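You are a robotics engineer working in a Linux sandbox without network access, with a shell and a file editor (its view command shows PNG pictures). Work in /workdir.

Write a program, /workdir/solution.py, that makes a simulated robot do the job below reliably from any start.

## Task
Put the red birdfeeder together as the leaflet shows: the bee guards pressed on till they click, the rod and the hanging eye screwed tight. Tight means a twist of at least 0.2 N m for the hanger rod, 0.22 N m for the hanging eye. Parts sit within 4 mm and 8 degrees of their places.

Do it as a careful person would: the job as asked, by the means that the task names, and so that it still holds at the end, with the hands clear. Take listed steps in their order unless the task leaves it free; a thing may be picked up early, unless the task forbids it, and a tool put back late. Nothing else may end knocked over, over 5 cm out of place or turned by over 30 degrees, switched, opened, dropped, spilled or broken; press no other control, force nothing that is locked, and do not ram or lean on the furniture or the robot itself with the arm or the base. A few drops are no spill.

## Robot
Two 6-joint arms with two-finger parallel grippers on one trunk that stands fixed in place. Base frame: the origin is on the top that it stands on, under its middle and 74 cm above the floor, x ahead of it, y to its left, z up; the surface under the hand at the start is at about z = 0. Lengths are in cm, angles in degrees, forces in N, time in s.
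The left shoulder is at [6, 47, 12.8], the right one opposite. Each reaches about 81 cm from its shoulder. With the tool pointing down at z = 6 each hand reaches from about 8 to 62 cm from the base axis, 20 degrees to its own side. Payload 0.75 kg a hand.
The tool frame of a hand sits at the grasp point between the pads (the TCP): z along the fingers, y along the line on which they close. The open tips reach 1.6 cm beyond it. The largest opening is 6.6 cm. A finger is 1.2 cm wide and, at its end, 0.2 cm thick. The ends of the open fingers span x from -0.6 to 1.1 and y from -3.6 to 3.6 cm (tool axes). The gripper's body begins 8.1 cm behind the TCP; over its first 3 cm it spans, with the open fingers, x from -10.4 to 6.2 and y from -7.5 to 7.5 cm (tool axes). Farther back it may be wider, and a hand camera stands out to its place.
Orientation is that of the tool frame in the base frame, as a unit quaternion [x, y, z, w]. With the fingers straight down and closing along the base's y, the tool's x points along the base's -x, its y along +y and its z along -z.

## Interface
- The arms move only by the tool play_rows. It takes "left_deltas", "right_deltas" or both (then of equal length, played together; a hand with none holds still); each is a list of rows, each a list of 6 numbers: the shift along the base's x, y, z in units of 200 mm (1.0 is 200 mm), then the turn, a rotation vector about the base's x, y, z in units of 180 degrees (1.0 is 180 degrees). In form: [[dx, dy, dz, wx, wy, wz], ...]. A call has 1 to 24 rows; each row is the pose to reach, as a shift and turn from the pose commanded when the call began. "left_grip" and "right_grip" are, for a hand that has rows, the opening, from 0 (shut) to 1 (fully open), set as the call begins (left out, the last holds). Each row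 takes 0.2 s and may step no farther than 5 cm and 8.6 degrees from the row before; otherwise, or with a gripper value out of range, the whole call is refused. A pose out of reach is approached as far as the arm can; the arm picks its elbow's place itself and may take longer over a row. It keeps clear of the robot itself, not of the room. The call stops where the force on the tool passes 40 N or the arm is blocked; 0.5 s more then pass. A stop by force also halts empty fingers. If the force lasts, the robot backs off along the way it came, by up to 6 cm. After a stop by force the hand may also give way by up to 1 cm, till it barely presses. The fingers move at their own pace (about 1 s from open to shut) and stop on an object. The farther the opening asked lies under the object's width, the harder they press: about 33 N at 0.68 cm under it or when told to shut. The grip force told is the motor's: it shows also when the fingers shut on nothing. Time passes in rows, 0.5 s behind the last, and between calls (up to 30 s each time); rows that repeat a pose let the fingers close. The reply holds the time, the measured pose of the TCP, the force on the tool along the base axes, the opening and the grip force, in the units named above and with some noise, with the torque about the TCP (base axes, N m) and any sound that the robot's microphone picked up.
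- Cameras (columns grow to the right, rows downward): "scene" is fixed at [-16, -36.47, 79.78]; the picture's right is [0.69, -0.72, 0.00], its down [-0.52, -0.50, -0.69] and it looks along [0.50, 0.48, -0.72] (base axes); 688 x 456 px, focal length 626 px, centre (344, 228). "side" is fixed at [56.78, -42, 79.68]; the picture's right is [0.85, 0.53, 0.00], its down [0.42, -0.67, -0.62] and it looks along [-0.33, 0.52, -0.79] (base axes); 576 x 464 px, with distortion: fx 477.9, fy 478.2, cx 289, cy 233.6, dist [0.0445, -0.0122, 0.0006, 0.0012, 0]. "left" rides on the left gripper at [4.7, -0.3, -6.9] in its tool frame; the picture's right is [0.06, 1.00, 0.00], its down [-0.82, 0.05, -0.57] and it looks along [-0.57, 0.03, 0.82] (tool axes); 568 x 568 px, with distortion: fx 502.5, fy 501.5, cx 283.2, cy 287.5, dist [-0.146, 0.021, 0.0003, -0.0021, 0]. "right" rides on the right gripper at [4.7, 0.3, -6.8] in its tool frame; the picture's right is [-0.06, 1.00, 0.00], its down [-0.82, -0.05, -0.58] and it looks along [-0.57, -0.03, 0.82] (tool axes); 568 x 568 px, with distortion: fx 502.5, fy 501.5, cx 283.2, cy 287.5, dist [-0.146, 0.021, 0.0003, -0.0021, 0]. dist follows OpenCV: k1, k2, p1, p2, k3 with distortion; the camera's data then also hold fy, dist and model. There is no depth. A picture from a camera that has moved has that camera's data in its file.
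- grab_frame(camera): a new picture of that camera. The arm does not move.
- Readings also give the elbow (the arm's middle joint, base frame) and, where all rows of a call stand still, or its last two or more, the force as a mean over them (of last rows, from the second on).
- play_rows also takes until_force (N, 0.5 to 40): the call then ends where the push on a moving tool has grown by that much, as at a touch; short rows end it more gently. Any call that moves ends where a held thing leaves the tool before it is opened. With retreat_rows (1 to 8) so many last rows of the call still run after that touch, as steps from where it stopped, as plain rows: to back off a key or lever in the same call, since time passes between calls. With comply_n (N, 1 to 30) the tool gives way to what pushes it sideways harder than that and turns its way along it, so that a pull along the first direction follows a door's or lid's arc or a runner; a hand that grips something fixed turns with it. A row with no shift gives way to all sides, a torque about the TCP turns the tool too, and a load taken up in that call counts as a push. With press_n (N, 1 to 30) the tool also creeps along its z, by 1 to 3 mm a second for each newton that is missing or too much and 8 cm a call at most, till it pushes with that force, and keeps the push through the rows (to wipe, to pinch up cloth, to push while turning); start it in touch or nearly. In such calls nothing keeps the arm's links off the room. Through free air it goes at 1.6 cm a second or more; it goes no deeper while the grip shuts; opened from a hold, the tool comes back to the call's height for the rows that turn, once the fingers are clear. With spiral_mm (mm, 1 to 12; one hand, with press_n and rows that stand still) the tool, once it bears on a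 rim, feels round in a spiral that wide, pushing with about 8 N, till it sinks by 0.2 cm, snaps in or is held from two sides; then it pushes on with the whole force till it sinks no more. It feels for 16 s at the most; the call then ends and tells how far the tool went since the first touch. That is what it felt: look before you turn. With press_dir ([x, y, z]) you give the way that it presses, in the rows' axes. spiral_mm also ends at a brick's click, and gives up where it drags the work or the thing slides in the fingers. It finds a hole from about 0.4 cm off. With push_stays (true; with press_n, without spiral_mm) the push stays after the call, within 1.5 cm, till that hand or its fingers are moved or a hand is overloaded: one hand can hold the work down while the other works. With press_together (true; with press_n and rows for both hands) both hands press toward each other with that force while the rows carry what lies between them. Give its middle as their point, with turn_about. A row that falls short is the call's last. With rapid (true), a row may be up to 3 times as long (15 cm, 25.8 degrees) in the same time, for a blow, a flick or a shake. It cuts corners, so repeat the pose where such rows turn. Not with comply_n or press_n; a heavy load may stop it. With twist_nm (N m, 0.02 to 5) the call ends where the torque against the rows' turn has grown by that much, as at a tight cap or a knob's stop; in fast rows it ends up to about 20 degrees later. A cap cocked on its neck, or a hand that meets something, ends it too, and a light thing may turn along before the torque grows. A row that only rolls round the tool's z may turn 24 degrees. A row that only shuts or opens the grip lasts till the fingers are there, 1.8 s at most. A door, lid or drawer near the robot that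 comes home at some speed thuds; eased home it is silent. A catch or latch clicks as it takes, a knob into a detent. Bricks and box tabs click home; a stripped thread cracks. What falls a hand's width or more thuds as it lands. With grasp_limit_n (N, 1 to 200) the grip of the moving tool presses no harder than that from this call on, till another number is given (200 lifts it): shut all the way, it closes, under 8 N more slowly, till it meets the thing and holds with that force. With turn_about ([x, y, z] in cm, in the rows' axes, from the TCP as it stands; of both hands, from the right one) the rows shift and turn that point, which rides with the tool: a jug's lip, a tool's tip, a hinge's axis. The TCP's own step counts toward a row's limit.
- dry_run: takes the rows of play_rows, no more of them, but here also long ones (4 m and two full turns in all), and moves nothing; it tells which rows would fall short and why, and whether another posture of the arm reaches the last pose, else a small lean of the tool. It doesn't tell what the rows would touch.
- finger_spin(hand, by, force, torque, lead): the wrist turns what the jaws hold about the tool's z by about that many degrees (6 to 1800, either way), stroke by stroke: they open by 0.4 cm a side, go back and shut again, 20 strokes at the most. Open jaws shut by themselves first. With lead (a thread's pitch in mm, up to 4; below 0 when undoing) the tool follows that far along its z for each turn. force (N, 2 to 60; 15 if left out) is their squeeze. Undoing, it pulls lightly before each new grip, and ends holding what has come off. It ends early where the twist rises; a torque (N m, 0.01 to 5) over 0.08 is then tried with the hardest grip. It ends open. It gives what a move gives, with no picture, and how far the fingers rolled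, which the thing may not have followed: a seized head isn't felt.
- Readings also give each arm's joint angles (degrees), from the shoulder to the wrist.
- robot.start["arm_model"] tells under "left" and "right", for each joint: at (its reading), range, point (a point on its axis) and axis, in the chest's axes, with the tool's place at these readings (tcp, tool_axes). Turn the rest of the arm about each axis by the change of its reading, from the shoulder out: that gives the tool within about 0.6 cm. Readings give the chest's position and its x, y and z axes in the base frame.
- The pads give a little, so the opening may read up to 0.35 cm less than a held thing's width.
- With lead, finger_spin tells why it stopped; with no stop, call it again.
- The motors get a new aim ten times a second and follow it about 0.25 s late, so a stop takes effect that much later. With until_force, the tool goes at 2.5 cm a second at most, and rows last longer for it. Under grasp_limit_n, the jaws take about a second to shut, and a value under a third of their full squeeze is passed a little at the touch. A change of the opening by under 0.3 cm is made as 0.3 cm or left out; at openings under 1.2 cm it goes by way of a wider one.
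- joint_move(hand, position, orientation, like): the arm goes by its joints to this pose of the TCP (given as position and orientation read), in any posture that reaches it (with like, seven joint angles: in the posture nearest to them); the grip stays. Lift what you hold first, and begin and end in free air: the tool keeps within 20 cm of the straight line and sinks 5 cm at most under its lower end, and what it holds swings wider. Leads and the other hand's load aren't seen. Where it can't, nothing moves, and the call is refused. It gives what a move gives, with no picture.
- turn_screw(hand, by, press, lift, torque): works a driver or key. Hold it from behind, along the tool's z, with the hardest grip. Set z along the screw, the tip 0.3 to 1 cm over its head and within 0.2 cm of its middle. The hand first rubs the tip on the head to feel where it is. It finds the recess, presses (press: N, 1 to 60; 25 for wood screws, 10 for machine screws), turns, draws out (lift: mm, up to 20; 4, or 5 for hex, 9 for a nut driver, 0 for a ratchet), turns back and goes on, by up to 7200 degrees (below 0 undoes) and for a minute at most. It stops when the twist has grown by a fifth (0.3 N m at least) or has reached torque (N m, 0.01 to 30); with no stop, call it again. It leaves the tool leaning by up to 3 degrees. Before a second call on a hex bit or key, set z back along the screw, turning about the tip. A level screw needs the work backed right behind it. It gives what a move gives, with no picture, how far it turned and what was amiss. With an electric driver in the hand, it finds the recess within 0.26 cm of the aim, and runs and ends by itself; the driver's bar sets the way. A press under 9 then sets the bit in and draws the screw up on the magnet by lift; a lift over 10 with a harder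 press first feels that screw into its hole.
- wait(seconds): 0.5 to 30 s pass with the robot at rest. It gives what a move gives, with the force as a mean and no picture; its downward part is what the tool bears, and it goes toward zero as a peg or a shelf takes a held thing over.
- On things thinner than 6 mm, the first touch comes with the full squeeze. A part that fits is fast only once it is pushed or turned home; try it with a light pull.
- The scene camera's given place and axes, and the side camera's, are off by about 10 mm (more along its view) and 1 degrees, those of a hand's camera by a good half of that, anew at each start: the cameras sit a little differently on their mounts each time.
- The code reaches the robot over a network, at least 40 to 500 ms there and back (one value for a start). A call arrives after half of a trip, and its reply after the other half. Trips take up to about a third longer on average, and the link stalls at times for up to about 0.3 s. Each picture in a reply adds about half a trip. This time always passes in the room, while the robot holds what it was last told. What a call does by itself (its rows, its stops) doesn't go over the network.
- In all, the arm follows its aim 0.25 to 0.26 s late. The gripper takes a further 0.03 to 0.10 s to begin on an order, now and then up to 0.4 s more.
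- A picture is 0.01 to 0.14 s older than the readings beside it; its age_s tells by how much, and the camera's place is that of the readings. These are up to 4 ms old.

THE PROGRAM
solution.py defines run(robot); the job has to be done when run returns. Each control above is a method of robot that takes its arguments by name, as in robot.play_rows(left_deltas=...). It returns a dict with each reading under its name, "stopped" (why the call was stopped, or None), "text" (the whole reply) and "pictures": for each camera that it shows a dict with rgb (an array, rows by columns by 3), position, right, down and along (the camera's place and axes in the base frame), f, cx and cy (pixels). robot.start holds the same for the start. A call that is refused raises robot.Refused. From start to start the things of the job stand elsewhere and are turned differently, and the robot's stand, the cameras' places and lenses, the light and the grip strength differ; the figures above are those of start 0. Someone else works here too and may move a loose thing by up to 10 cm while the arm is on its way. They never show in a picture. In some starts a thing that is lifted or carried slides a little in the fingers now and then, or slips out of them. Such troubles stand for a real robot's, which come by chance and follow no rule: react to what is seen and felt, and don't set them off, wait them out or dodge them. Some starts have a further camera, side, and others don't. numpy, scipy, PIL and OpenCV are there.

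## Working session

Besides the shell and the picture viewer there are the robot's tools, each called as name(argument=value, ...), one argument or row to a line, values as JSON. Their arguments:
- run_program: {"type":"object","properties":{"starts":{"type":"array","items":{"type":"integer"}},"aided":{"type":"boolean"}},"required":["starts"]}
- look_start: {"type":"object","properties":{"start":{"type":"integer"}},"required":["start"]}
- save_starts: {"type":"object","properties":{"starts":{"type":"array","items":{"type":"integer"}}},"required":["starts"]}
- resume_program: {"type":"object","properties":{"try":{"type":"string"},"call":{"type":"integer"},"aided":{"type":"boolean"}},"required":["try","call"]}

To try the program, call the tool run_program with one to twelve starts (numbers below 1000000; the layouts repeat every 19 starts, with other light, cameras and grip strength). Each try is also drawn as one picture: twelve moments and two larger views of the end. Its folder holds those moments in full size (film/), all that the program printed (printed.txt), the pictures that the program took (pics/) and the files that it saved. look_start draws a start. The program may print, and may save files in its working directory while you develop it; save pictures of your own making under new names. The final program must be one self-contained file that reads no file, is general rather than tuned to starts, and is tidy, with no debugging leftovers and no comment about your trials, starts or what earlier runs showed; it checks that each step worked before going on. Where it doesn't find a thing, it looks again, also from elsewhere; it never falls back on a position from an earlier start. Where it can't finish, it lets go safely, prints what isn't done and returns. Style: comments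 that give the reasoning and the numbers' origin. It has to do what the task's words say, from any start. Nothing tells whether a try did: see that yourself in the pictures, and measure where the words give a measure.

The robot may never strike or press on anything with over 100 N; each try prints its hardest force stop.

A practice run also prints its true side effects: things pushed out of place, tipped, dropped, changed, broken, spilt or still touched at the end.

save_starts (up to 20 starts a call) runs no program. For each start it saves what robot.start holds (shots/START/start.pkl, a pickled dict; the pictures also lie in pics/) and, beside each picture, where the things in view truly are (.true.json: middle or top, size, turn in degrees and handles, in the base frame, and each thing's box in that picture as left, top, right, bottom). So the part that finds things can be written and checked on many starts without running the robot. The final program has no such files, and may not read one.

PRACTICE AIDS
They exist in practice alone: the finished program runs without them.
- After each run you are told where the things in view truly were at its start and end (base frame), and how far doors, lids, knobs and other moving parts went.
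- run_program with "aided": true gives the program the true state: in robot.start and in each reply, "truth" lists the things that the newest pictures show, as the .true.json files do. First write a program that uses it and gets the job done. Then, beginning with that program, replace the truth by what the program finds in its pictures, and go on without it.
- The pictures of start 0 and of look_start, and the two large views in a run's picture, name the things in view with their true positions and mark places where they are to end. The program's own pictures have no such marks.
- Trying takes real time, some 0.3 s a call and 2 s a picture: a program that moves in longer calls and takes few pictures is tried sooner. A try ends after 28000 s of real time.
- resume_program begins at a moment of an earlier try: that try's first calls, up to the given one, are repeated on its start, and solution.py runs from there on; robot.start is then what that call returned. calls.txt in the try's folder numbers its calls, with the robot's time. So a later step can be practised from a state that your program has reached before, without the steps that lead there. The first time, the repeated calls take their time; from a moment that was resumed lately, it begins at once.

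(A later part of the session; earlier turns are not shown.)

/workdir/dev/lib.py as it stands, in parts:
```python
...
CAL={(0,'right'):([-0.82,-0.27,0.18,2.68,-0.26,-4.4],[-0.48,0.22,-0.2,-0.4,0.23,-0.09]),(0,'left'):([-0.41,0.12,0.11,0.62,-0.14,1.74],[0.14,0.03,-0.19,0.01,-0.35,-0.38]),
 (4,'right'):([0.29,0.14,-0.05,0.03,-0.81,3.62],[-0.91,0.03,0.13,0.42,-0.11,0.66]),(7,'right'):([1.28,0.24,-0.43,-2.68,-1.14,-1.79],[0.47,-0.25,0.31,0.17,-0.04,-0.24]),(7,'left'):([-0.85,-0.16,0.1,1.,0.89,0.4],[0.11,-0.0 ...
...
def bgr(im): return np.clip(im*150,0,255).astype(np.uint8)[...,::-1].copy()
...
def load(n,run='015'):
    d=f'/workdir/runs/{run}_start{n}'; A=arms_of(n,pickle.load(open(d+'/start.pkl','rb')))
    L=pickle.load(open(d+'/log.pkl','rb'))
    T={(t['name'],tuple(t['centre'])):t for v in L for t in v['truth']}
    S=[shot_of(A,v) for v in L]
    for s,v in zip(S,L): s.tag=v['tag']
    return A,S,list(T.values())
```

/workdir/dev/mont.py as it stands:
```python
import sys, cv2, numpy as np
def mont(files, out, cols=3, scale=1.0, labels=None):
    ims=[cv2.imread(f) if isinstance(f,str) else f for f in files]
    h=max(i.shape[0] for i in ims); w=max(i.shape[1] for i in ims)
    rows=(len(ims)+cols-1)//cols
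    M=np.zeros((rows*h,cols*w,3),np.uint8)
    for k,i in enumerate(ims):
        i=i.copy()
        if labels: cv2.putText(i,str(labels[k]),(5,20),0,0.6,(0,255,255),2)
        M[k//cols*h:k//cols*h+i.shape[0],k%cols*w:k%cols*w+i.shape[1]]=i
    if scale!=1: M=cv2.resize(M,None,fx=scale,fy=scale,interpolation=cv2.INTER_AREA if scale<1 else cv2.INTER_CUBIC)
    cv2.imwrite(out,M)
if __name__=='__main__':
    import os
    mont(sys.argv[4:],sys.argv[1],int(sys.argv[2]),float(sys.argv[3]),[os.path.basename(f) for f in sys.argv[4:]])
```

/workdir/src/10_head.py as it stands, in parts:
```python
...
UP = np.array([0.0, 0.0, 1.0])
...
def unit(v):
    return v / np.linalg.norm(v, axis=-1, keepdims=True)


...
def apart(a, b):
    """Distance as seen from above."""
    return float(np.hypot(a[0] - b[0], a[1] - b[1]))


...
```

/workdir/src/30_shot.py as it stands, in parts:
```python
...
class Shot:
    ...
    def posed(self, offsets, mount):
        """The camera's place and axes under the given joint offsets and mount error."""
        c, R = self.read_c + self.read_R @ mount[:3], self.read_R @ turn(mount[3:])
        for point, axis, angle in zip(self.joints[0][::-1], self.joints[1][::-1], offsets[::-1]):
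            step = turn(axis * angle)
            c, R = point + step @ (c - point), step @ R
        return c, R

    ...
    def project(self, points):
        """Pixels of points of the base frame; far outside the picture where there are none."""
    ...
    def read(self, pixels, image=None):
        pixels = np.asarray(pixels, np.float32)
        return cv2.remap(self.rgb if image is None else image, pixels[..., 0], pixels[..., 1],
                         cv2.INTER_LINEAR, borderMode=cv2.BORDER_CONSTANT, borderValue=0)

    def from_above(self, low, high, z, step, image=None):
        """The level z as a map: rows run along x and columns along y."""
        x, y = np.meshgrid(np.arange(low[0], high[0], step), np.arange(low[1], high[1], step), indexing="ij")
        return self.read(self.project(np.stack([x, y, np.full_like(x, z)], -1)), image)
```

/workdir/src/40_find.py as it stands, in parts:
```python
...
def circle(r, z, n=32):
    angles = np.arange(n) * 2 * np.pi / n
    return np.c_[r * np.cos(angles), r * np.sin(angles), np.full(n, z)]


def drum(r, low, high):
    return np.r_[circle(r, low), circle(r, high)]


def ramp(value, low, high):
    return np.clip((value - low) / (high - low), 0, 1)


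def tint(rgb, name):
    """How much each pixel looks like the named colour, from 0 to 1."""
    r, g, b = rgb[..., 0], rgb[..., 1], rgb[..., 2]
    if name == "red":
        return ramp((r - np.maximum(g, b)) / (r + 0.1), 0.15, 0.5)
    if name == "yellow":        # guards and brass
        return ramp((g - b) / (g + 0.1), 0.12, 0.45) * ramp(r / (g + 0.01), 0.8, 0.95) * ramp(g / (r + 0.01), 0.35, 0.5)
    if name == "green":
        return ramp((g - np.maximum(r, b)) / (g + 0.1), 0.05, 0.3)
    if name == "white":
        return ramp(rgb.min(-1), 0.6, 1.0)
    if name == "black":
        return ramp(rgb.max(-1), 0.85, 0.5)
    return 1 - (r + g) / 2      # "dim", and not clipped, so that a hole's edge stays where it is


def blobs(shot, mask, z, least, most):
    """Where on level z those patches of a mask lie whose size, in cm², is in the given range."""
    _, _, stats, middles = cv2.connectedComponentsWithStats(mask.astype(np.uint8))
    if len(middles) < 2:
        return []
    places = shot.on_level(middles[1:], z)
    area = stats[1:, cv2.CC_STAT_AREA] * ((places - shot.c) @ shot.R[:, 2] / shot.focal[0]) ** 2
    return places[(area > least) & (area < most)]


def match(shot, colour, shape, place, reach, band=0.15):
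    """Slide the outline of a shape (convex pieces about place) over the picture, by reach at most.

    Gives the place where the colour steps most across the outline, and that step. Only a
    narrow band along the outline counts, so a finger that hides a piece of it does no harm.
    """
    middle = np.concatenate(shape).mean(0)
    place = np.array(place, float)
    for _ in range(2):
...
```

View /workdir/dev/out/a.png

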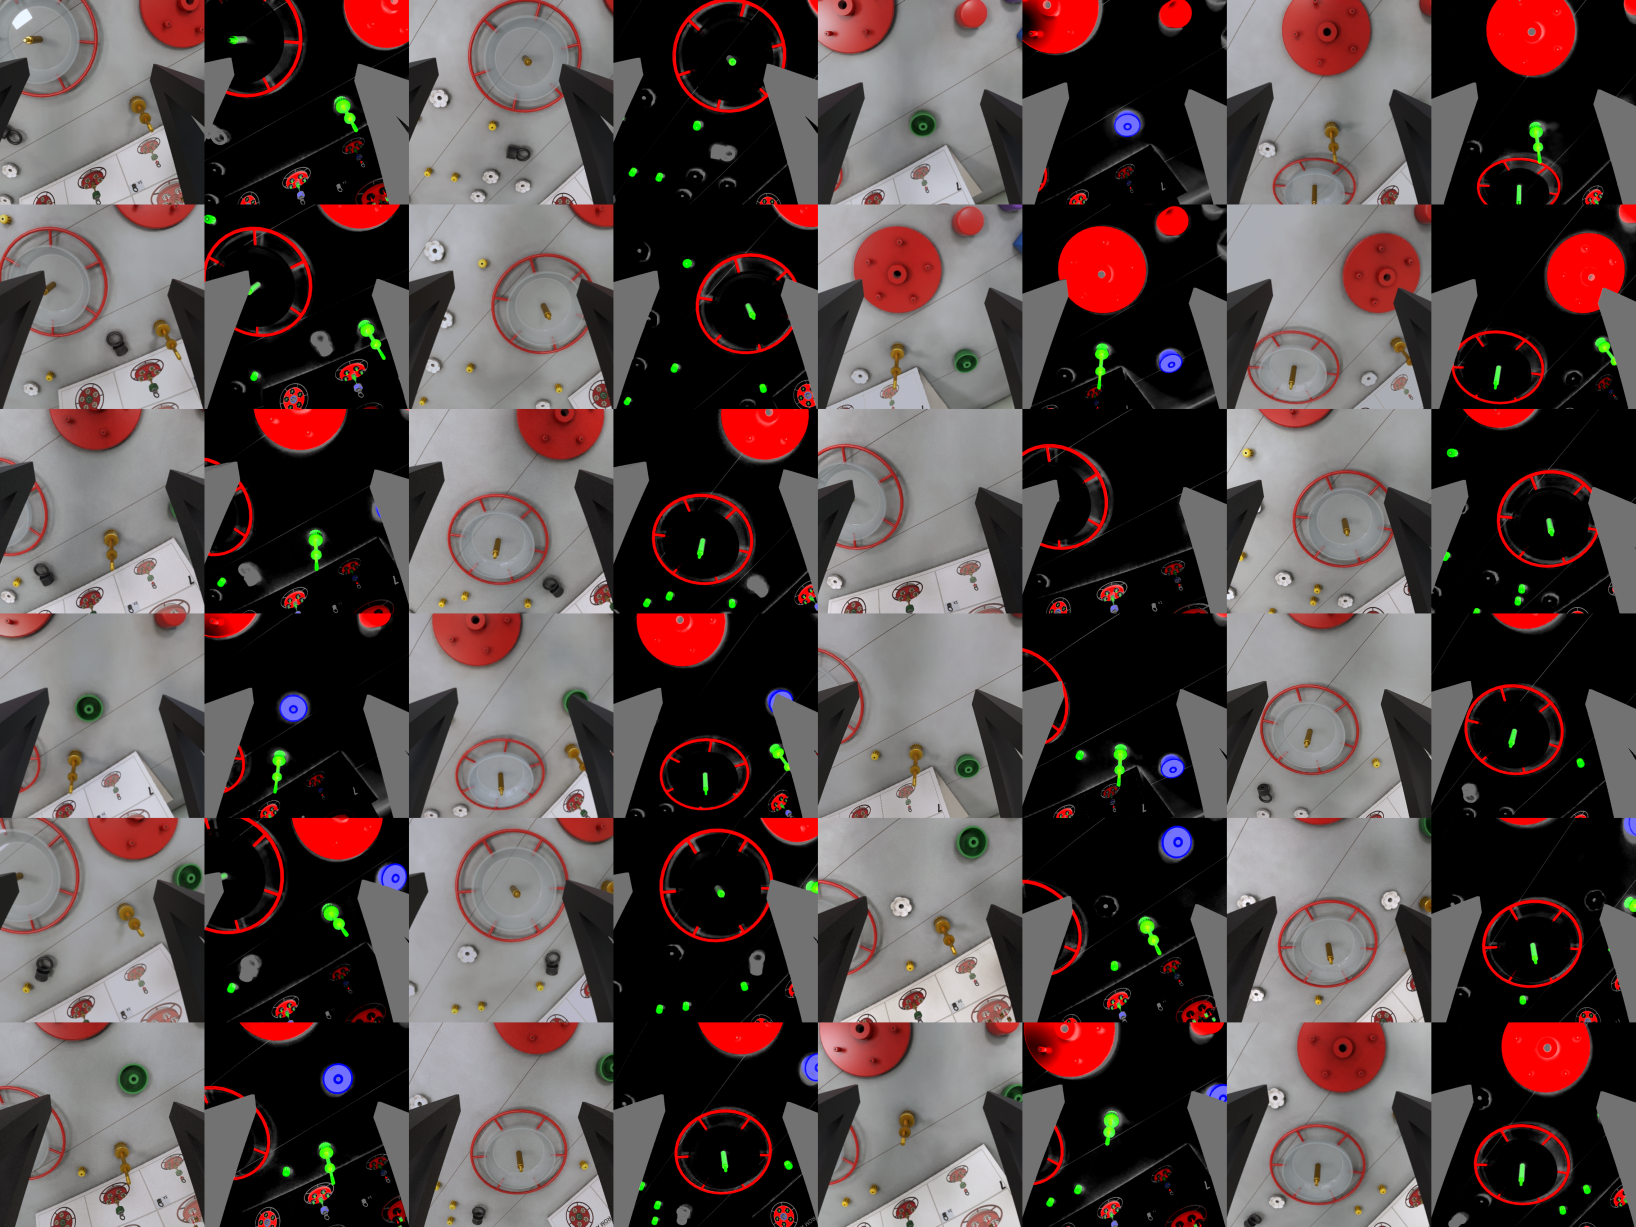

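```bash
cd /workdir && python - <<'E'
s=open('src/40_find.py').read()
a=s.index('def blobs'); b=s.index('def match')
s=s[:a]+s[b:]
s=s.replace('''def ramp(value''','''def hoop(r, thickness, n=24):
    """A level ring of round wire about the origin, in convex pieces."""
    cuts = [np.array([(r + x) * spoke + y * UP for x, y, _ in circle(thickness / 2, 0, 8)])
            for spoke in circle(1, 0, n)]
    return [np.r_[cuts[k - 1], cuts[k]] for k in range(n)]


def ramp(value''')
s+='''

# The stretch of table that the two arms can work on, and the cell size of maps of it.
LOW, HIGH, CELL = np.array([-4.0, -56.0]), np.array([68.0, 64.0]), 0.25


class Kind:
    """A round part: its looks, with heights counted from its foot, and where it is gripped."""

    def __init__(self, name, radius, height, colour, body, mark, hole=None, grip=None):
        self.name, self.radius, self.height, self.colour, self.body = name, radius, height, colour, body
        self.mark, self.hole, self.grip = mark, hole, grip

    def candidates(self, shot, foot=0.0):
        """Places where a ring or disc of the mark's colour stands out from what is around it."""
        colour, inner, outer, z = self.mark
        n = int((outer + 0.7) / CELL)
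        far = np.hypot(*np.mgrid[-n:n + 1, -n:n + 1]) * CELL
        mark = (far >= inner) & (far <= outer)
        around = ~mark & (far >= inner - 0.7) & (far <= outer + 0.7)
        votes = cv2.filter2D(shot.from_above(LOW, HIGH, foot + z, CELL, shot.tint(colour)), -1,
                             mark / mark.sum() - around / around.sum())
        peaks = np.argwhere((votes > 0.15) & (votes >= cv2.dilate(votes, np.ones((2 * n + 1,) * 2))))
        return [np.r_[LOW + peak * CELL, foot] for peak in peaks]

    def measure(self, shot, guess, reach):
        """The place of the part's foot within about reach of guess, or None."""
        place, step = np.array(guess, float), 1.0
        if self.body:
            place, step = match(shot, self.colour, self.body, place, reach)
            reach = 0.3
        self.scores = [step]
        if self.hole:
            r, z, rim = self.hole
            place, depth = match(shot, "dim", [circle(r, z)], place, reach, band=0.12)
            around = shot.read(shot.project(place + circle(rim, z))[None])[0]
            self.scores += [depth, depth / (around[:, :2].mean() + 0.1), np.sort(tint(around, self.colour))[2]]
        return place


DISH = Kind("dish", 10.0, 6.9, "red", [piece + 1.8 * UP for piece in hoop(9.55, 0.7)], ("red", 9.25, 9.85, 1.8))
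COVER = Kind("cover", 7.45, 2.9, "red", [drum(7.45, 0.5, 1.2)], ("red", 6.5, 7.45, 1.0), (0.66, 2.9, 1.1))
FLOWER = Kind("flower", 1.75, 1.3, "white", [], ("dim", 0, 0.44, 0.85), (0.44, 0.85, 0.8))
GUARD = Kind("guard", 0.75, 1.73, "yellow", [np.r_[drum(0.73, 0, 1.4), circle(0.5, 1.73)]], ("yellow", 0, 0.8, 0.9), (0.18, 1.73, 0.4))
ROD = Kind("rod", 1.35, 11.0, "yellow", [drum(1.3, 0, 2.2), drum(0.4, 2.2, 6.6), drum(0.9, 6.6, 7.0), drum(0.3, 7.0, 11.0)], ("yellow", 0, 1.4, 1.1))
MOAT = Kind("moat", 2.5, 2.6, "green", [np.r_[circle(2.2, 0), circle(2.45, 2.4)]], ("green", 0, 2.5, 1.3), (0.36, 2.6, 0.6))
'''
s=s.replace("    def candidates(self, shot, foot=0.0):","    def candidates(self, shot, foot=0.0):")
open('src/40_find.py','w').write(s)
E
cd dev && cat >> lib.py <<'E'
NAME={'dish':'nectar dish','cover':'feeder cover','flower':'feeder flower','guard':'bee guard','rod':'hanger rod','moat':'ant moat','eye':'hanging eye'}
E
cat > t2.py <<'E'
from lib import *
import time
R={}
t0=time.time()
for n in range(19,31):
    A,S,T=load(n)
    for i,s in enumerate(S):
        for K in (DISH,COVER,FLOWER,GUARD,ROD,MOAT):
            for c in K.candidates(s):
                p=K.measure(s,c,0.8)
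                d=min([apart(p,t['centre']) for t in T if t['name']==NAME[K.name]]+[99])
                R.setdefault(K.name,[]).append((n,i,p,d,K.scores))
print(time.time()-t0)
pickle.dump(R,open('out/t2.pkl','wb'))
for k,v in R.items():
    d=np.array([x[3] for x in v]); sc=np.array([x[4] for x in v])
    print(k,len(v),(d<3).sum()); 
    print('  true ',np.percentile(sc[d<3],[5,15,30,50,90],axis=0).T.tolist().__repr__().replace('], ',']\n        ') if 0 else np.percentile(sc[d<3],[5,15,30,50,90],axis=0).T)
    if (d>4).any(): print('  false',np.percentile(sc[d>4],[50,90,99,100],axis=0).T)
E
python t2.py
```

```text
60.14031744003296
cover 117 65
  true  [[ 0.    0.31  0.35  0.42  0.63]
 [-0.    0.02  0.11  0.4   0.58]
 [-0.01  0.09  0.45  0.52  0.67]
 [ 0.    0.    0.    0.97  1.  ]]
  false [[0.14 0.33 0.4  0.44]
 [0.02 0.16 0.45 0.53]
 [0.06 0.28 1.17 1.57]
 [0.   0.   1.   1.  ]]
flower 20273 1509
  true  [[1.   1.   1.   1.   1.  ]
 [0.02 0.14 0.17 0.21 0.82]
 [0.07 0.14 0.18 0.23 0.59]
 [0.   0.   0.   0.   1.  ]]
  false [[1.   1.   1.   1.  ]
 [0.14 0.28 0.47 0.99]
 [0.21 0.38 1.33 3.43]
 [0.   0.   0.72 1.  ]]
guard 1277 456
  true  [[0.25 0.61 0.82 0.88 0.93]
 [0.06 0.23 0.49 0.66 0.94]
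 [0.18 0.33 0.42 0.54 0.75]
 [0.   0.   0.79 1.   1.  ]]
  false [[0.35 0.54 0.79 0.87]
 [0.18 0.39 0.64 0.84]
 [0.24 0.43 1.53 2.8 ]
 [0.   1.   1.   1.  ]]
rod 2604 70
  true  [[0.   0.13 0.29 0.44 0.76]]
  false [[0.1  0.19 0.33 0.57]]
moat 627 77
  true  [[ 0.13  0.21  0.33  0.44  0.79]
 [-0.   -0.   -0.    0.35  0.5 ]
 [-0.02 -0.02 -0.02  0.51  0.67]
 [ 0.    0.    0.    0.16  1.  ]]
  false [[0.11 0.17 0.31 0.46]
 [0.06 0.27 0.68 0.69]
 [0.1  0.37 0.55 1.29]
 [0.   0.   1.   1.  ]]
dish 177 159
  true  [[0.   0.15 0.24 0.3  0.52]]
  false [[0.25 0.3  0.32 0.32]]
```

```bash
cd /workdir && python - <<'E'
s=open('src/40_find.py').read()
a=s.index('class Kind')
s=s[:a]+'''class Kind:
    """A round part and its looks, with heights counted from its foot.

    mark is what gives it away from afar (colour, inner and outer radius, height), body its
    outline, hole its bore (radius, height, radius of the plain rim), and probe some points
    that have its colour, with the share of them that has to show it.
    """

    def __init__(self, name, radius, height, colour, mark, probe, body=None, hole=None):
        self.name, self.radius, self.height, self.colour = name, radius, height, colour
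        self.mark, self.probe, self.body, self.hole = mark, probe, body, hole

    def shows(self, shot, place):
        points, share = self.probe
        return shot.read(shot.project(place + points)[None], shot.tint(self.colour)).mean() / share

    def find(self, shot):
        """The places of all parts of this kind that stand on the table in a picture."""
        colour, inner, outer, z = self.mark
        n = int((outer + 0.7) / CELL)
        far = np.hypot(*np.mgrid[-n:n + 1, -n:n + 1]) * CELL
        mark = (far >= inner) & (far <= outer)
        around = ~mark & (far >= inner - 0.7) & (far <= outer + 0.7)
        votes = cv2.filter2D(shot.from_above(LOW, HIGH, z, CELL, shot.tint(colour)), -1,
                             mark / mark.sum() - around / around.sum())
        peaks = np.argwhere((votes > 0.15) & (votes >= cv2.dilate(votes, np.ones((2 * n + 1,) * 2))))
        places = []
        for guess in np.c_[LOW + peaks * CELL, np.zeros(len(peaks))]:
            place = self.measure(shot, guess, 0.7) if self.shows(shot, guess) > 0.6 else None
            if place is not None and all(apart(place, other) > 1 for other in places):
                places.append(place)
        return places

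    def measure(self, shot, guess, reach):
        """The place of the part's foot within about reach of guess, or None."""
        place = np.array(guess, float)
        sc = [0, 0, 0]
        if self.body:
            place, step = match(shot, self.colour, self.body, place, reach)
            sc[0] = step
            if step < 0.25:
                return None
            reach = 0.25
        if self.hole:
            r, z, rim = self.hole
            place, step = match(shot, "dim", [circle(r, z)], place, reach, band=0.12)
            light = 1 - shot.read(shot.project(place + circle(rim, z))[None], shot.tint("dim"))
            sc[1:] = step / max(np.median(light), 0.1), light.min() / max(np.median(light), 0.1)
            if step < 0.25 * np.median(light) or light.min() < 0.55 * np.median(light):
                return None
        SC[tuple(place)] = sc + [self.shows(shot, place)]
        return place if self.shows(shot, place) > 1 else None

SC = {}
DISH = Kind("dish", 10.0, 6.9, "red", ("red", 9.25, 9.85, 1.8), (circle(9.55, 1.8), 0.3),
            body=[piece + 1.8 * UP for piece in hoop(9.55, 0.7)])
COVER = Kind("cover", 7.45, 2.9, "red", ("dim", 0, 0.66, 2.9), (np.r_[circle(2.5, 1.2), circle(4, 1.2)], 0.45),
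             hole=(0.66, 2.9, 1.1))
FLOWER = Kind("flower", 1.75, 1.3, "white", ("dim", 0, 0.44, 0.85), (circle(0.9, 0.95), 0.9),
              hole=(0.44, 0.85, 0.75))
GUARD = Kind("guard", 0.75, 1.73, "yellow", ("yellow", 0, 0.8, 0.9), (circle(0.4, 1.73), 0.6),
             body=[np.r_[drum(0.73, 0, 1.4), circle(0.5, 1.73)]], hole=(0.18, 1.73, 0.38))
ROD = Kind("rod", 1.35, 11.0, "yellow", ("yellow", 0, 1.4, 1.1), (np.r_[circle(1, 2.2, 8), circle(0.6, 7, 8)], 0.6),
           body=[drum(1.3, 0, 2.2), drum(0.4, 2.2, 6.6), drum(0.9, 6.6, 7.0), drum(0.3, 7.0, 11.0)])
MOAT = Kind("moat", 2.5, 2.6, "green", ("green", 0, 2.5, 1.3), (circle(2.1, 2.4), 0.6),
            body=[np.r_[circle(2.2, 0), circle(2.45, 2.4)]], hole=(0.36, 2.6, 0.58))
'''
s=s.replace('return ramp(rgb.min(-1), 0.6, 1.0)','return ramp(rgb.min(-1), 0.5, 0.75) * ramp(rgb.min(-1) / (rgb.max(-1) + 0.01), 0.6, 0.75)')
open('src/40_find.py','w').write(s)
E
cd dev && cat > t2.py <<'E'
from lib import *
import time
R={}
t0=time.time(); F=[]
for n in range(19,31):
    A,S,T=load(n)
    for i,s in enumerate(S):
        for K in (DISH,COVER,FLOWER,GUARD,ROD,MOAT):
            for p in K.find(s):
                d=min([apart(p,t['centre']) for t in T if t['name']==NAME[K.name]]+[99])
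                R.setdefault(K.name,[]).append((n,i,p,d,SC[tuple(p)]))
                if d>4: F.append((bgr(s.from_above(p[:2]-3,p[:2]+3,K.mark[3],0.05))[:120,:120],K.name[:3]+' %.2f'%SC[tuple(p)][1]))
print(time.time()-t0)
pickle.dump(R,open('out/t2.pkl','wb'))
for k,v in R.items():
    d=np.array([x[3] for x in v]); sc=np.array([x[4] for x in v])
    print(k,len(v),(d<4).sum()); 
    print('  true ',*np.percentile(sc[d<4],[1,5,50],axis=0).T)
    if (d>4).any(): print('  false',*np.percentile(sc[d>4],[50,90,100],axis=0).T)
F=F[::max(1,len(F)//84+1)]
mont([f[0] for f in F],'out/a.png',12,1,[f[1] for f in F])
E
python t2.py
```

```text
51.56805205345154
cover 53 45
  true  [0. 0. 0.] [0.32 0.44 0.61] [0.69 0.86 0.97] [1.15 1.26 2.19]
  false [0. 0. 0.] [0.48 0.64 0.75] [0.93 0.95 0.98] [1.13 2.11 2.22]
moat 33 33
  true  [0.41 0.48 0.75] [0.58 0.6  0.7 ] [0.91 0.94 0.97] [1.36 1.47 1.65]
dish 111 108
  true  [0.25 0.26 0.34] [0. 0. 0.] [0. 0. 0.] [1.04 1.11 1.82]
  false [0.27 0.31 0.32] [0. 0. 0.] [0. 0. 0.] [1.22 1.35 1.38]
flower 519 427
  true  [0. 0. 0.] [0.26 0.28 0.58] [0.59 0.65 0.97] [1.01 1.05 1.11]
  false [0. 0. 0.] [0.29 0.54 0.65] [0.72 0.97 1.  ] [1.05 1.11 1.11]
guard 383 298
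  true  [0.65 0.74 0.9 ] [0.28 0.34 0.6 ] [0.69 0.94 0.98] [1.28 1.5  1.67]
  false [0.44 0.63 0.83] [0.34 0.45 0.67] [0.73 0.95 0.99] [1.64 1.67 1.67]
rod 48 44
  true  [0.3  0.35 0.52] [0. 0. 0.] [0. 0. 0.] [1.17 1.26 1.63]
  false [0.31 0.48 0.56] [0. 0. 0.] [0. 0. 0.] [1.42 1.66 1.67]
```

View /workdir/dev/out/a.png

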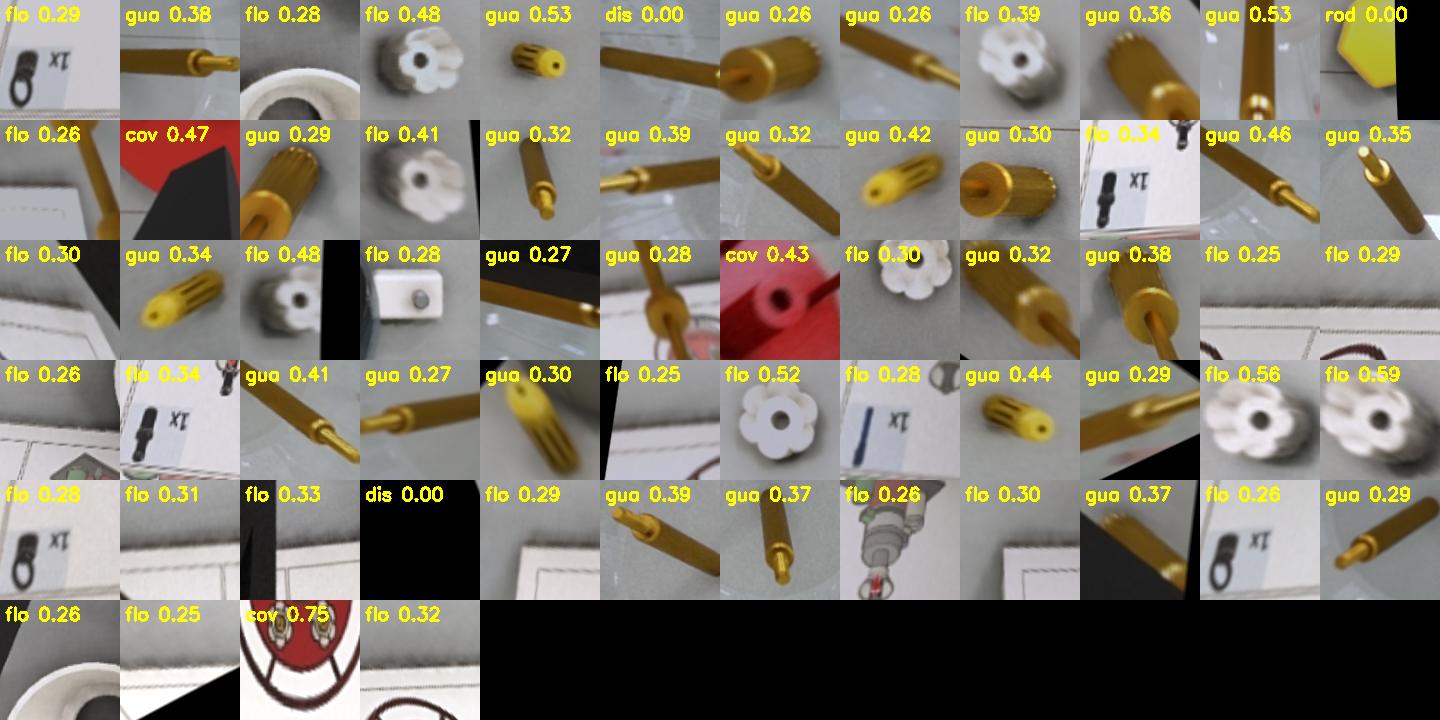

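```bash
cd /workdir && python - <<'E'
s=open('src/40_find.py').read()
a=s.index('class Kind')
s=s[:a]+'''class Kind:
    """A round part and its looks, with heights counted from its foot.

    mark is what gives it away from afar (colour, inner and outer radius, height), probe some
    points of its colour with the share that has to show it, body its outline with the least
    step across that, and hole its bore (radius, height, radius of the plain rim).
    """

    def __init__(self, name, radius, height, colour, mark, probe, body=None, hole=None):
        self.name, self.radius, self.height, self.colour = name, radius, height, colour
        self.mark, self.probe, self.body, self.hole = mark, probe, body, hole

    def shows(self, shot, place):
        points, share = self.probe
        return shot.read(shot.project(place + points)[None], shot.tint(self.colour)).mean() / share

    def guesses(self, shot):
        colour, inner, outer, z = self.mark
        n = int((outer + 0.7) / CELL)
        far = np.hypot(*np.mgrid[-n:n + 1, -n:n + 1]) * CELL
        mark = (far >= inner) & (far <= outer)
        around = ~mark & (far >= inner - 0.7) & (far <= outer + 0.7)
        votes = cv2.filter2D(shot.from_above(LOW, HIGH, z, CELL, shot.tint(colour)), -1,
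                             mark / mark.sum() - around / around.sum())
        peaks = np.argwhere((votes > 0.15) & (votes >= cv2.dilate(votes, np.ones((2 * n + 1,) * 2))))
        # Seen flatter than 35 degrees, things hide their own holes and lie too far off to measure.
        return [guess for guess in np.c_[LOW + peaks * CELL, np.zeros(len(peaks))]
                if apart(guess, shot.c) < 1.43 * shot.c[2] and self.shows(shot, guess) > 0.6]

    def find(self, shot):
        """The places of all parts of this kind that stand on the table in a picture."""
        places = []
        for guess in self.guesses(shot):
            place = self.measure(shot, guess, 0.7)
            if place is not None and all(apart(place, other) > 1 for other in places):
                places.append(place)
        return places

    def measure(self, shot, guess, reach):
        """The place of the part's foot within about reach of guess, or None."""
        place = np.array(guess, float)
        if self.body:
            place, step = match(shot, self.colour, self.body[0], place, reach)
            if step < self.body[1]:
                return None
            reach = 0.25
        if self.hole:
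            r, z, rim = self.hole
            place, step = match(shot, "dim", [circle(r, z)], place, reach, band=0.12)
            light = 1 - shot.read(shot.project(place + circle(rim, z))[None], shot.tint("dim"))
            if step < 0.36 * np.median(light) or light.min() < 0.75 * np.median(light):
                return None
        return place if self.shows(shot, place) > 1 else None


DISH = Kind("dish", 10.0, 6.9, "red", ("red", 9.25, 9.85, 1.8), (circle(9.55, 1.8), 0.3),
            body=([piece + 1.8 * UP for piece in hoop(9.55, 0.7)], 0.25))
COVER = Kind("cover", 7.45, 2.9, "red", ("dim", 0, 0.66, 2.9), (np.r_[circle(2.5, 1.2), circle(4, 1.2)], 0.5),
             hole=(0.66, 2.9, 1.1))
FLOWER = Kind("flower", 1.75, 1.3, "white", ("dim", 0, 0.44, 0.85), (circle(0.9, 0.95), 0.9),
              hole=(0.44, 0.85, 0.75))
GUARD = Kind("guard", 0.75, 1.73, "yellow", ("yellow", 0, 0.8, 0.9), (circle(0.4, 1.73), 0.6),
             body=([np.r_[drum(0.73, 0, 1.4), circle(0.5, 1.73)]], 0.6), hole=(0.18, 1.73, 0.38))
ROD = Kind("rod", 1.35, 11.0, "yellow", ("yellow", 0, 1.4, 1.1), (np.r_[circle(1, 2.2, 8), circle(0.6, 7, 8)], 0.6),
           body=([drum(1.3, 0, 2.2), drum(0.4, 2.2, 6.6), drum(0.9, 6.6, 7.0), drum(0.3, 7.0, 11.0)], 0.3))
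MOAT = Kind("moat", 2.5, 2.6, "green", ("green", 0, 2.5, 1.3), (circle(2.1, 2.4), 0.6),
            body=([np.r_[circle(2.2, 0), circle(2.45, 2.4)]], 0.3), hole=(0.36, 2.6, 0.58))
'''
open('src/40_find.py','w').write(s)
E
cat > src/50_calibrate.py <<'E'
# ------------------------------------------------------------ self-calibration

# How far off each of an arm's unknowns is likely to be: six joint readings (degrees),
# then the camera's place (cm) and turn (degrees) on its mount.
LIKELY = np.array([1.5, 0.5, 0.5, 3, 1.5, 4] + [0.6] * 6)


def calibrate(arms, shots, gates):
    """Find the errors of joint readings and camera mounts under which all pictures agree.

    A part's height is known, so each sighting gives a place. Sightings of one kind that lie
    within a gate of each other are taken for the same part, and the gate narrows step by step.
    Gives, for each arm, how many of its sightings are borne out by another picture.
    """
    kinds = [DISH, COVER, FLOWER, GUARD, MOAT]
    levels = np.array([kind.hole[1] if kind.hole else kind.mark[3] for kind in kinds])
    found = [(i, k, *((place + levels[k] * UP - shot.c) @ shot.R))
             for i, shot in enumerate(shots) for k, kind in enumerate(kinds) for place in kind.find(shot)]
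    found = np.array(found).reshape(-1, 5)
    picture, kind, sight = found[:, 0].astype(int), found[:, 1].astype(int), found[:, 2:]
    owner = np.array([arms.index(shot.arm) for shot in shots])
    # A pixel covers more of the table the farther off it is; the dish's thin ring is the least sure.
    doubt = (sight[:, 2] / 30) ** 1.5 * np.where(kind == 0, 2, 1)

    def places(x):
        errors = x.reshape(-1, 12) * LIKELY
        c, R = map(np.array, zip(*[shot.posed(errors[a, :6], errors[a, 6:]) for shot, a in zip(shots, owner)]))
        way = np.einsum("nij,nj->ni", R[picture], sight)
        return (c[picture] + way * ((levels[kind] - c[picture, 2]) / way[:, 2])[:, None])[:, :2]

    def gaps(x):
        at = places(x)
        same = (kind[:, None] == kind) & (picture[:, None] != picture)
        return np.where(same, np.linalg.norm(at[:, None] - at, axis=2), np.inf)

    def misfit(x, a, b, gate):
        at = places(x)
        miss = (at[a] - at[b]) / np.hypot(doubt[a], doubt[b])[:, None] / (gate / 5)
        size = np.maximum((miss ** 2).sum(1, keepdims=True), 1e-12)
        return np.r_[(miss * np.sqrt(np.log1p(size) / size)).ravel(), x]

    x = np.concatenate([np.r_[arm.offsets, arm.mount] / LIKELY for arm in arms])
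    if not len(found):
        return np.zeros(len(arms), int)
    for gate in gates:
        a, b = np.nonzero(np.triu(gaps(x) < gate))
        x = least_squares(misfit, x, args=(a, b, gate), max_nfev=8).x
    for arm, errors in zip(arms, x.reshape(-1, 12) * LIKELY):
        arm.offsets, arm.mount = errors[:6], errors[6:]
    for shot in shots:
        shot.place()
    return np.bincount(owner[picture[gaps(x).min(1) < 0.15]], minlength=len(arms))
E
cd dev && cat > t3.py <<'E'
from lib import *
import time
CALS={}
for n in range(19,31):
    A,S,T=load(n); arms=[A['left'],A['right']]; t0=time.time()
    sv=[s for s in S if s.tag=='s']
    g1=calibrate(arms,sv,(6,4,2.5,1.5,0.8)); g2=calibrate(arms,sv,(0.8,0.4,0.25))
    E={}
    for s in S:
        s.place()
        for K in (DISH,COVER,FLOWER,GUARD,ROD,MOAT):
            for p in K.find(s):
                e=min([p[:2]-t['centre'][:2] for t in T if t['name']==NAME[K.name]]+[np.ones(2)*99],key=np.linalg.norm)
                E.setdefault((K.name,s.tag=='s'),[]).append(np.linalg.norm(e))
    print(n,g1,g2,'%.0fs'%(time.time()-t0),*['%s%s %d %.2f/%.2f'%(k[0][:3],'' if k[1] else '*',len(v),np.median(v),max(v)) for k,v in sorted(E.items())])
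    for a in arms: print('    ',a.offsets,a.mount); CALS[n,a.side]=(a.offsets,a.mount)
pickle.dump(CALS,open('cals.pkl','wb'))
E
python t3.py
```

```text
19 [27 38] [28 38] 12s cov* 1 0.11/0.11 cov 2 0.18/0.19 dis 7 0.09/0.13 flo* 6 0.14/0.23 flo 28 0.15/0.45 gua* 6 0.10/0.14 gua 30 0.10/0.21 moa 1 0.23/0.23 rod* 1 0.11/0.11 rod 1 0.16/0.16
     [-0.35  0.08  0.09  0.6   0.12  1.71] [ 0.54  0.54 -0.07 -0.02  0.29  0.19]
     [-0.72 -0.   -0.13  2.66 -0.31 -4.05] [-0.24 -0.   -0.09 -1.02  0.3   0.05]
20 [14 26] [14 28] 9s cov* 1 0.06/0.06 cov 4 0.12/0.13 dis* 1 0.15/0.15 dis 9 0.19/0.23 flo* 3 0.10/0.15 flo 26 0.15/0.20 gua* 1 0.15/0.15 gua 7 0.12/0.16 moa* 1 0.13/0.13 moa 2 0.27/0.36 rod* 1 0.01/0.01 rod 9 0.09/39.16
     [ 0.74  0.05  0.39 -1.44 -1.41  0.97] [-0.2  -0.71 -0.38  0.41  0.18  0.14]
     [ 0.53  0.08 -0.42 -1.26  1.08  0.09] [ 0.35 -0.15 -0.07  0.03  0.45  0.33]
21 [31 25] [31 27] 9s cov* 1 0.57/0.57 cov 1 0.54/0.54 dis* 1 0.52/0.52 dis 7 0.60/0.67 flo* 4 0.59/0.69 flo 30 0.62/0.89 gua* 5 0.65/0.73 gua 23 0.62/0.78 moa* 2 0.40/0.55 moa 1 0.49/0.49 rod 2 0.29/0.47
     [-0.79 -0.41  0.25  2.94  0.96  3.81] [-0.27 -0.05  0.07  0.01 -0.1  -0.08]
     [ 0.23  0.24  0.28 -1.54  1.64 -0.67] [ 0.01 -0.03 -0.18 -0.28 -0.26 -0.25]
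22 [10 19] [13 21] 10s cov* 1 0.39/0.39 cov 7 0.50/4.76 dis* 1 0.47/0.47 dis 12 0.46/0.56 flo* 2 0.60/0.62 flo 16 0.54/0.90 gua* 2 0.68/0.71 gua 9 0.40/0.60 moa 1 0.70/0.70 rod* 1 0.57/0.57 rod 3 0.60/0.65
     [ 0.13  0.32  0.08 -1.78  0.69  1.9 ] [-0.18 -0.29 -0.25 -0.2  -0.08 -0.13]
     [ 0.42  0.03 -0.5   1.47 -0.48  0.92] [ 0.06  0.41  0.21 -0.17  0.06  0.12]
23 [14 37] [18 39] 10s cov* 1 0.64/0.64 cov 2 0.68/0.71 dis* 1 0.48/0.48 dis 11 0.43/0.54 flo* 2 0.38/0.53 flo 21 0.20/0.61 gua* 5 0.27/0.45 gua 27 0.24/0.43 moa* 1 0.84/0.84 moa 1 0.76/0.76 rod* 2 0.68/0.72 rod 2 0.68/0.71
     [-1.77 -0.21  0.16  2.77  2.36  0.16] [-0.03  0.53  0.62 -0.08  0.17  0.1 ]
     [ 0.63  0.05 -0.17  0.08 -0.94  3.73] [-0.37  0.36 -1.3  -0.03 -0.26 -0.1 ]
24 [23 38] [25 39] 10s dis* 1 0.57/0.57 dis 9 0.64/0.75 flo* 3 0.63/0.77 flo 33 0.60/0.76 gua* 3 0.69/0.69 gua 24 0.61/0.75 moa* 1 0.82/0.82 moa 1 0.80/0.80 rod* 1 0.68/0.68 rod 1 0.69/0.69
     [-1.04  0.04  0.19  2.93  1.79  1.67] [ 0.15 -0.18 -0.17 -0.08  0.34  0.23]
     [-0.64  0.01 -0.14  2.22  1.68 -0.74] [ 0.94 -0.24 -0.78 -0.23  0.04 -0.13]
25 [13 33] [18 36] 9s cov* 1 0.23/0.23 cov 4 0.31/0.35 dis 10 0.34/0.46 flo* 2 0.40/0.48 flo 21 0.26/0.44 gua* 6 0.39/0.46 gua 17 0.37/0.42 moa* 1 0.32/0.32 moa 3 0.32/0.35 rod 4 0.38/0.43
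     [ 0.65 -0.03  0.04 -2.9   0.7   0.2 ] [-0.22 -0.21 -0.96 -0.14  0.09  0.06]
     [-0.36 -0.18  0.17  2.42 -1.06  4.88] [ 0.93 -0.13  0.18 -0.1  -0.11  0.14]
26 [13 35] [16 39] 12s dis* 1 0.13/0.13 dis 11 0.10/0.20 flo* 5 0.33/0.40 flo 25 0.30/0.44 gua* 1 0.38/0.38 gua 18 0.34/0.39 moa* 1 0.43/0.43 moa 1 0.33/0.33 rod* 1 0.24/0.24 rod 2 0.22/0.27
     [-0.89 -0.08 -0.06  0.99  1.07  1.09] [ 0.24  0.09 -0.81 -0.29 -0.39 -0.34]
     [ 1.27  0.21 -0.57 -2.68 -1.1  -2.05] [-0.   -0.41 -0.92  0.   -0.17 -0.09]
27 [15 31] [19 31] 10s cov* 1 0.15/0.15 cov 2 0.21/0.23 dis 6 0.33/0.40 flo* 6 0.52/0.77 flo 29 0.50/0.73 gua* 1 0.47/0.47 gua 13 0.49/0.65 moa* 2 0.17/0.21 moa 2 0.23/0.28 rod* 1 0.26/0.26 rod 1 0.36/0.36
     [ 1.95  0.28 -0.07 -4.64  0.27 -0.63] [0.69 0.46 1.   0.14 0.24 0.05]
     [ 1.43 -0.29  0.85 -3.92 -0.39  0.76] [0.71 0.4  0.85 0.06 0.34 0.23]
28 [21 28] [23 30] 13s dis 10 0.07/0.21 flo* 4 0.04/0.12 flo 26 0.08/0.19 gua* 2 0.08/0.16 gua 16 0.07/0.39 moa* 1 0.10/0.10 moa 3 0.14/0.18 rod* 3 0.06/0.13 rod 1 0.08/0.08
     [ 1.43  0.46  0.41 -3.86 -1.14 -1.66] [-0.55 -0.25 -0.42 -0.08 -0.    0.06]
     [ 0.55 -0.2   0.12 -1.46 -0.17 -0.32] [ 0.13 -0.77 -0.16  0.49  0.62  0.47]
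29 [23 33] [24 33] 10s cov* 1 0.40/0.40 cov 1 0.34/0.34 dis 11 0.42/0.67 flo* 4 0.33/0.38 flo 22 0.37/0.43 gua* 5 0.31/0.40 gua 23 0.33/0.57 moa* 2 0.63/0.75 moa 2 0.44/0.45 rod* 1 0.41/0.41 rod 2 0.60/0.68
     [ 0.03 -0.32  0.02  0.05 -1.09 -0.76] [-0.6  -0.19 -0.19  0.44  0.5   0.38]
     [-0.57 -0.19  0.51  1.47 -1.58  0.49] [-0.59  0.46  0.17  0.09  0.06  0.09]
30 [25 21] [25 25] 11s cov* 1 0.05/0.05 cov 5 0.07/0.10 dis* 2 0.13/0.20 dis 12 0.16/0.30 flo* 4 0.19/0.28 flo 22 0.14/2.25 gua* 5 0.19/0.28 gua 17 0.20/0.28 moa* 1 0.13/0.13 moa 1 0.21/0.21 rod* 1 0.20/0.20 rod 4 0.22/0.30
     [ 0.03  0.03 -0.05  0.5  -0.29 -0.18] [-0.15  0.2   0.19 -0.09  0.15  0.01]
     [ 0.27 -0.04  0.02 -1.42  0.68 -1.7 ] [ 0.07  0.53 -0.8  -0.04 -0.03  0.03]
```

```bash
cd /workdir/dev && cat >> lib.py <<'E'
if os.path.exists('/workdir/dev/cals.pkl'): CAL.update(pickle.load(open('/workdir/dev/cals.pkl','rb')))
E
cat > t4.py <<'E'
from lib import *
ALL={}
for n in range(19,31):
    A,S,T=load(n); O=[]
    for i,s in enumerate(S):
        for K in (DISH,COVER,FLOWER,GUARD,ROD,MOAT):
            for p in K.find(s):
                c=[t['centre'] for t in T if t['name']==NAME[K.name]]
                if not c: continue
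                c=np.array(min(c,key=lambda c:apart(c,p)))
                if apart(c,p)<1.5: O.append((i,K.name,p,c,s.arm.side,s.tag,s.c))
    ALL[n]=O
    P=np.array([o[2][:2] for o in O]); C=np.array([o[3][:2] for o in O]); z=P@[1,1j]; w=C@[1,1j]
    a,b=np.linalg.lstsq(np.c_[w-30,np.ones(len(w))],z-30,rcond=None)[0]; r=z-30-a*(w-30)-b
    out=[]
    for k in('dish','cover','flower','guard','rod','moat'):
        m=np.array([o[1]==k for o in O]); 
        if not m.any(): continue
        d=unit((P-np.array([o[6][:2] for o in O])))@[1,1j]
        out.append('%s %.2f rad %+.2f'%(k[:3],np.median(abs(r[m])),np.median((r/d).real[m])))
    cu=np.array([o[5]!='s' for o in O])
    print(n,'scale %.4f rot %.2f shift %.2f %.2f'%(abs(a),np.angle(a,deg=1),b.real,b.imag),*out,'| close %.2f max %.2f'%(np.median(abs(r[cu])),abs(r[cu]).max()),A['left'].shoulder,A['right'].shoulder)
pickle.dump(ALL,open('out/t4.pkl','wb'))
E
python t4.py
```

```text
19 scale 0.9989 rot 0.23 shift -0.00 0.09 dis 0.04 rad -0.04 cov 0.03 rad +0.02 flo 0.04 rad +0.00 gua 0.04 rad +0.00 rod 0.07 rad +0.02 moa 0.04 rad +0.03 | close 0.05 max 0.09 [ 6.   46.99 12.82] [  6.   -47.01  12.82]
20 scale 0.9999 rot -0.02 shift -0.12 0.00 dis 0.07 rad -0.01 cov 0.05 rad +0.03 flo 0.05 rad +0.00 gua 0.04 rad +0.01 rod 0.11 rad +0.06 moa 0.15 rad -0.03 | close 0.06 max 0.15 [ 6.   47.   12.81] [  6.   -47.    12.81]
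21 scale 0.9999 rot -0.27 shift -0.59 -0.20 dis 0.06 rad +0.02 cov 0.11 rad -0.06 flo 0.06 rad -0.01 gua 0.05 rad -0.02 rod 0.27 rad +0.27 moa 0.12 rad -0.05 | close 0.11 max 0.19 [ 5.99 47.01 12.8 ] [  5.99 -46.99  12.8 ]
22 scale 0.9987 rot 0.70 shift -0.20 0.32 dis 0.08 rad -0.03 cov 0.18 rad +0.10 flo 0.14 rad -0.02 gua 0.10 rad +0.05 rod 0.13 rad +0.06 moa 0.13 rad +0.09 | close 0.16 max 0.30 [ 6.   46.99 12.81] [  6.   -47.01  12.81]
23 scale 1.0007 rot 0.70 shift -0.23 0.22 dis 0.10 rad +0.01 cov 0.05 rad -0.00 flo 0.05 rad -0.02 gua 0.05 rad +0.00 rod 0.11 rad +0.05 moa 0.04 rad +0.01 | close 0.05 max 0.19 [ 6.01 47.01 12.79] [  6.01 -46.99  12.79]
24 scale 0.9970 rot 0.18 shift -0.62 0.05 dis 0.07 rad +0.00 flo 0.03 rad -0.00 gua 0.04 rad +0.01 rod 0.11 rad +0.02 moa 0.05 rad +0.01 | close 0.06 max 0.15 [ 6.01 46.97 12.8 ] [  6.01 -47.03  12.8 ]
25 scale 0.9998 rot 0.26 shift -0.06 0.30 dis 0.08 rad -0.02 cov 0.05 rad -0.01 flo 0.05 rad -0.00 gua 0.05 rad +0.01 rod 0.05 rad +0.04 moa 0.09 rad +0.07 | close 0.07 max 0.11 [ 6.   47.01 12.79] [  6.   -46.99  12.79]
26 scale 1.0021 rot 0.44 shift 0.16 0.02 dis 0.08 rad -0.03 flo 0.08 rad -0.02 gua 0.06 rad +0.01 rod 0.09 rad +0.09 moa 0.13 rad +0.12 | close 0.06 max 0.16 [ 6.   46.99 12.81] [  6.   -47.01  12.81]
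27 scale 1.0031 rot -0.24 shift -0.46 -0.06 dis 0.07 rad -0.02 cov 0.11 rad +0.08 flo 0.07 rad +0.01 gua 0.06 rad -0.01 rod 0.06 rad -0.03 moa 0.07 rad +0.04 | close 0.10 max 0.24 [ 6.01 47.   12.79] [  6.01 -47.    12.79]
28 scale 1.0007 rot -0.01 shift -0.04 -0.04 dis 0.09 rad -0.01 flo 0.04 rad -0.00 gua 0.07 rad +0.02 rod 0.08 rad +0.07 moa 0.15 rad +0.11 | close 0.06 max 0.15 [ 5.98 47.   12.79] [  5.98 -47.    12.79]
29 scale 1.0012 rot -0.17 shift 0.39 -0.02 dis 0.10 rad -0.01 cov 0.13 rad +0.02 flo 0.04 rad -0.02 gua 0.05 rad +0.00 rod 0.10 rad +0.04 moa 0.10 rad +0.08 | close 0.07 max 0.26 [ 6.01 46.99 12.81] [  6.01 -47.01  12.81]
30 scale 1.0007 rot -0.21 shift -0.03 -0.13 dis 0.09 rad -0.01 cov 0.03 rad +0.00 flo 0.04 rad -0.01 gua 0.05 rad -0.01 rod 0.06 rad +0.03 moa 0.08 rad -0.03 | close 0.06 max 0.14 [ 5.99 47.01 12.8 ] [  5.99 -46.99  12.8 ]
```

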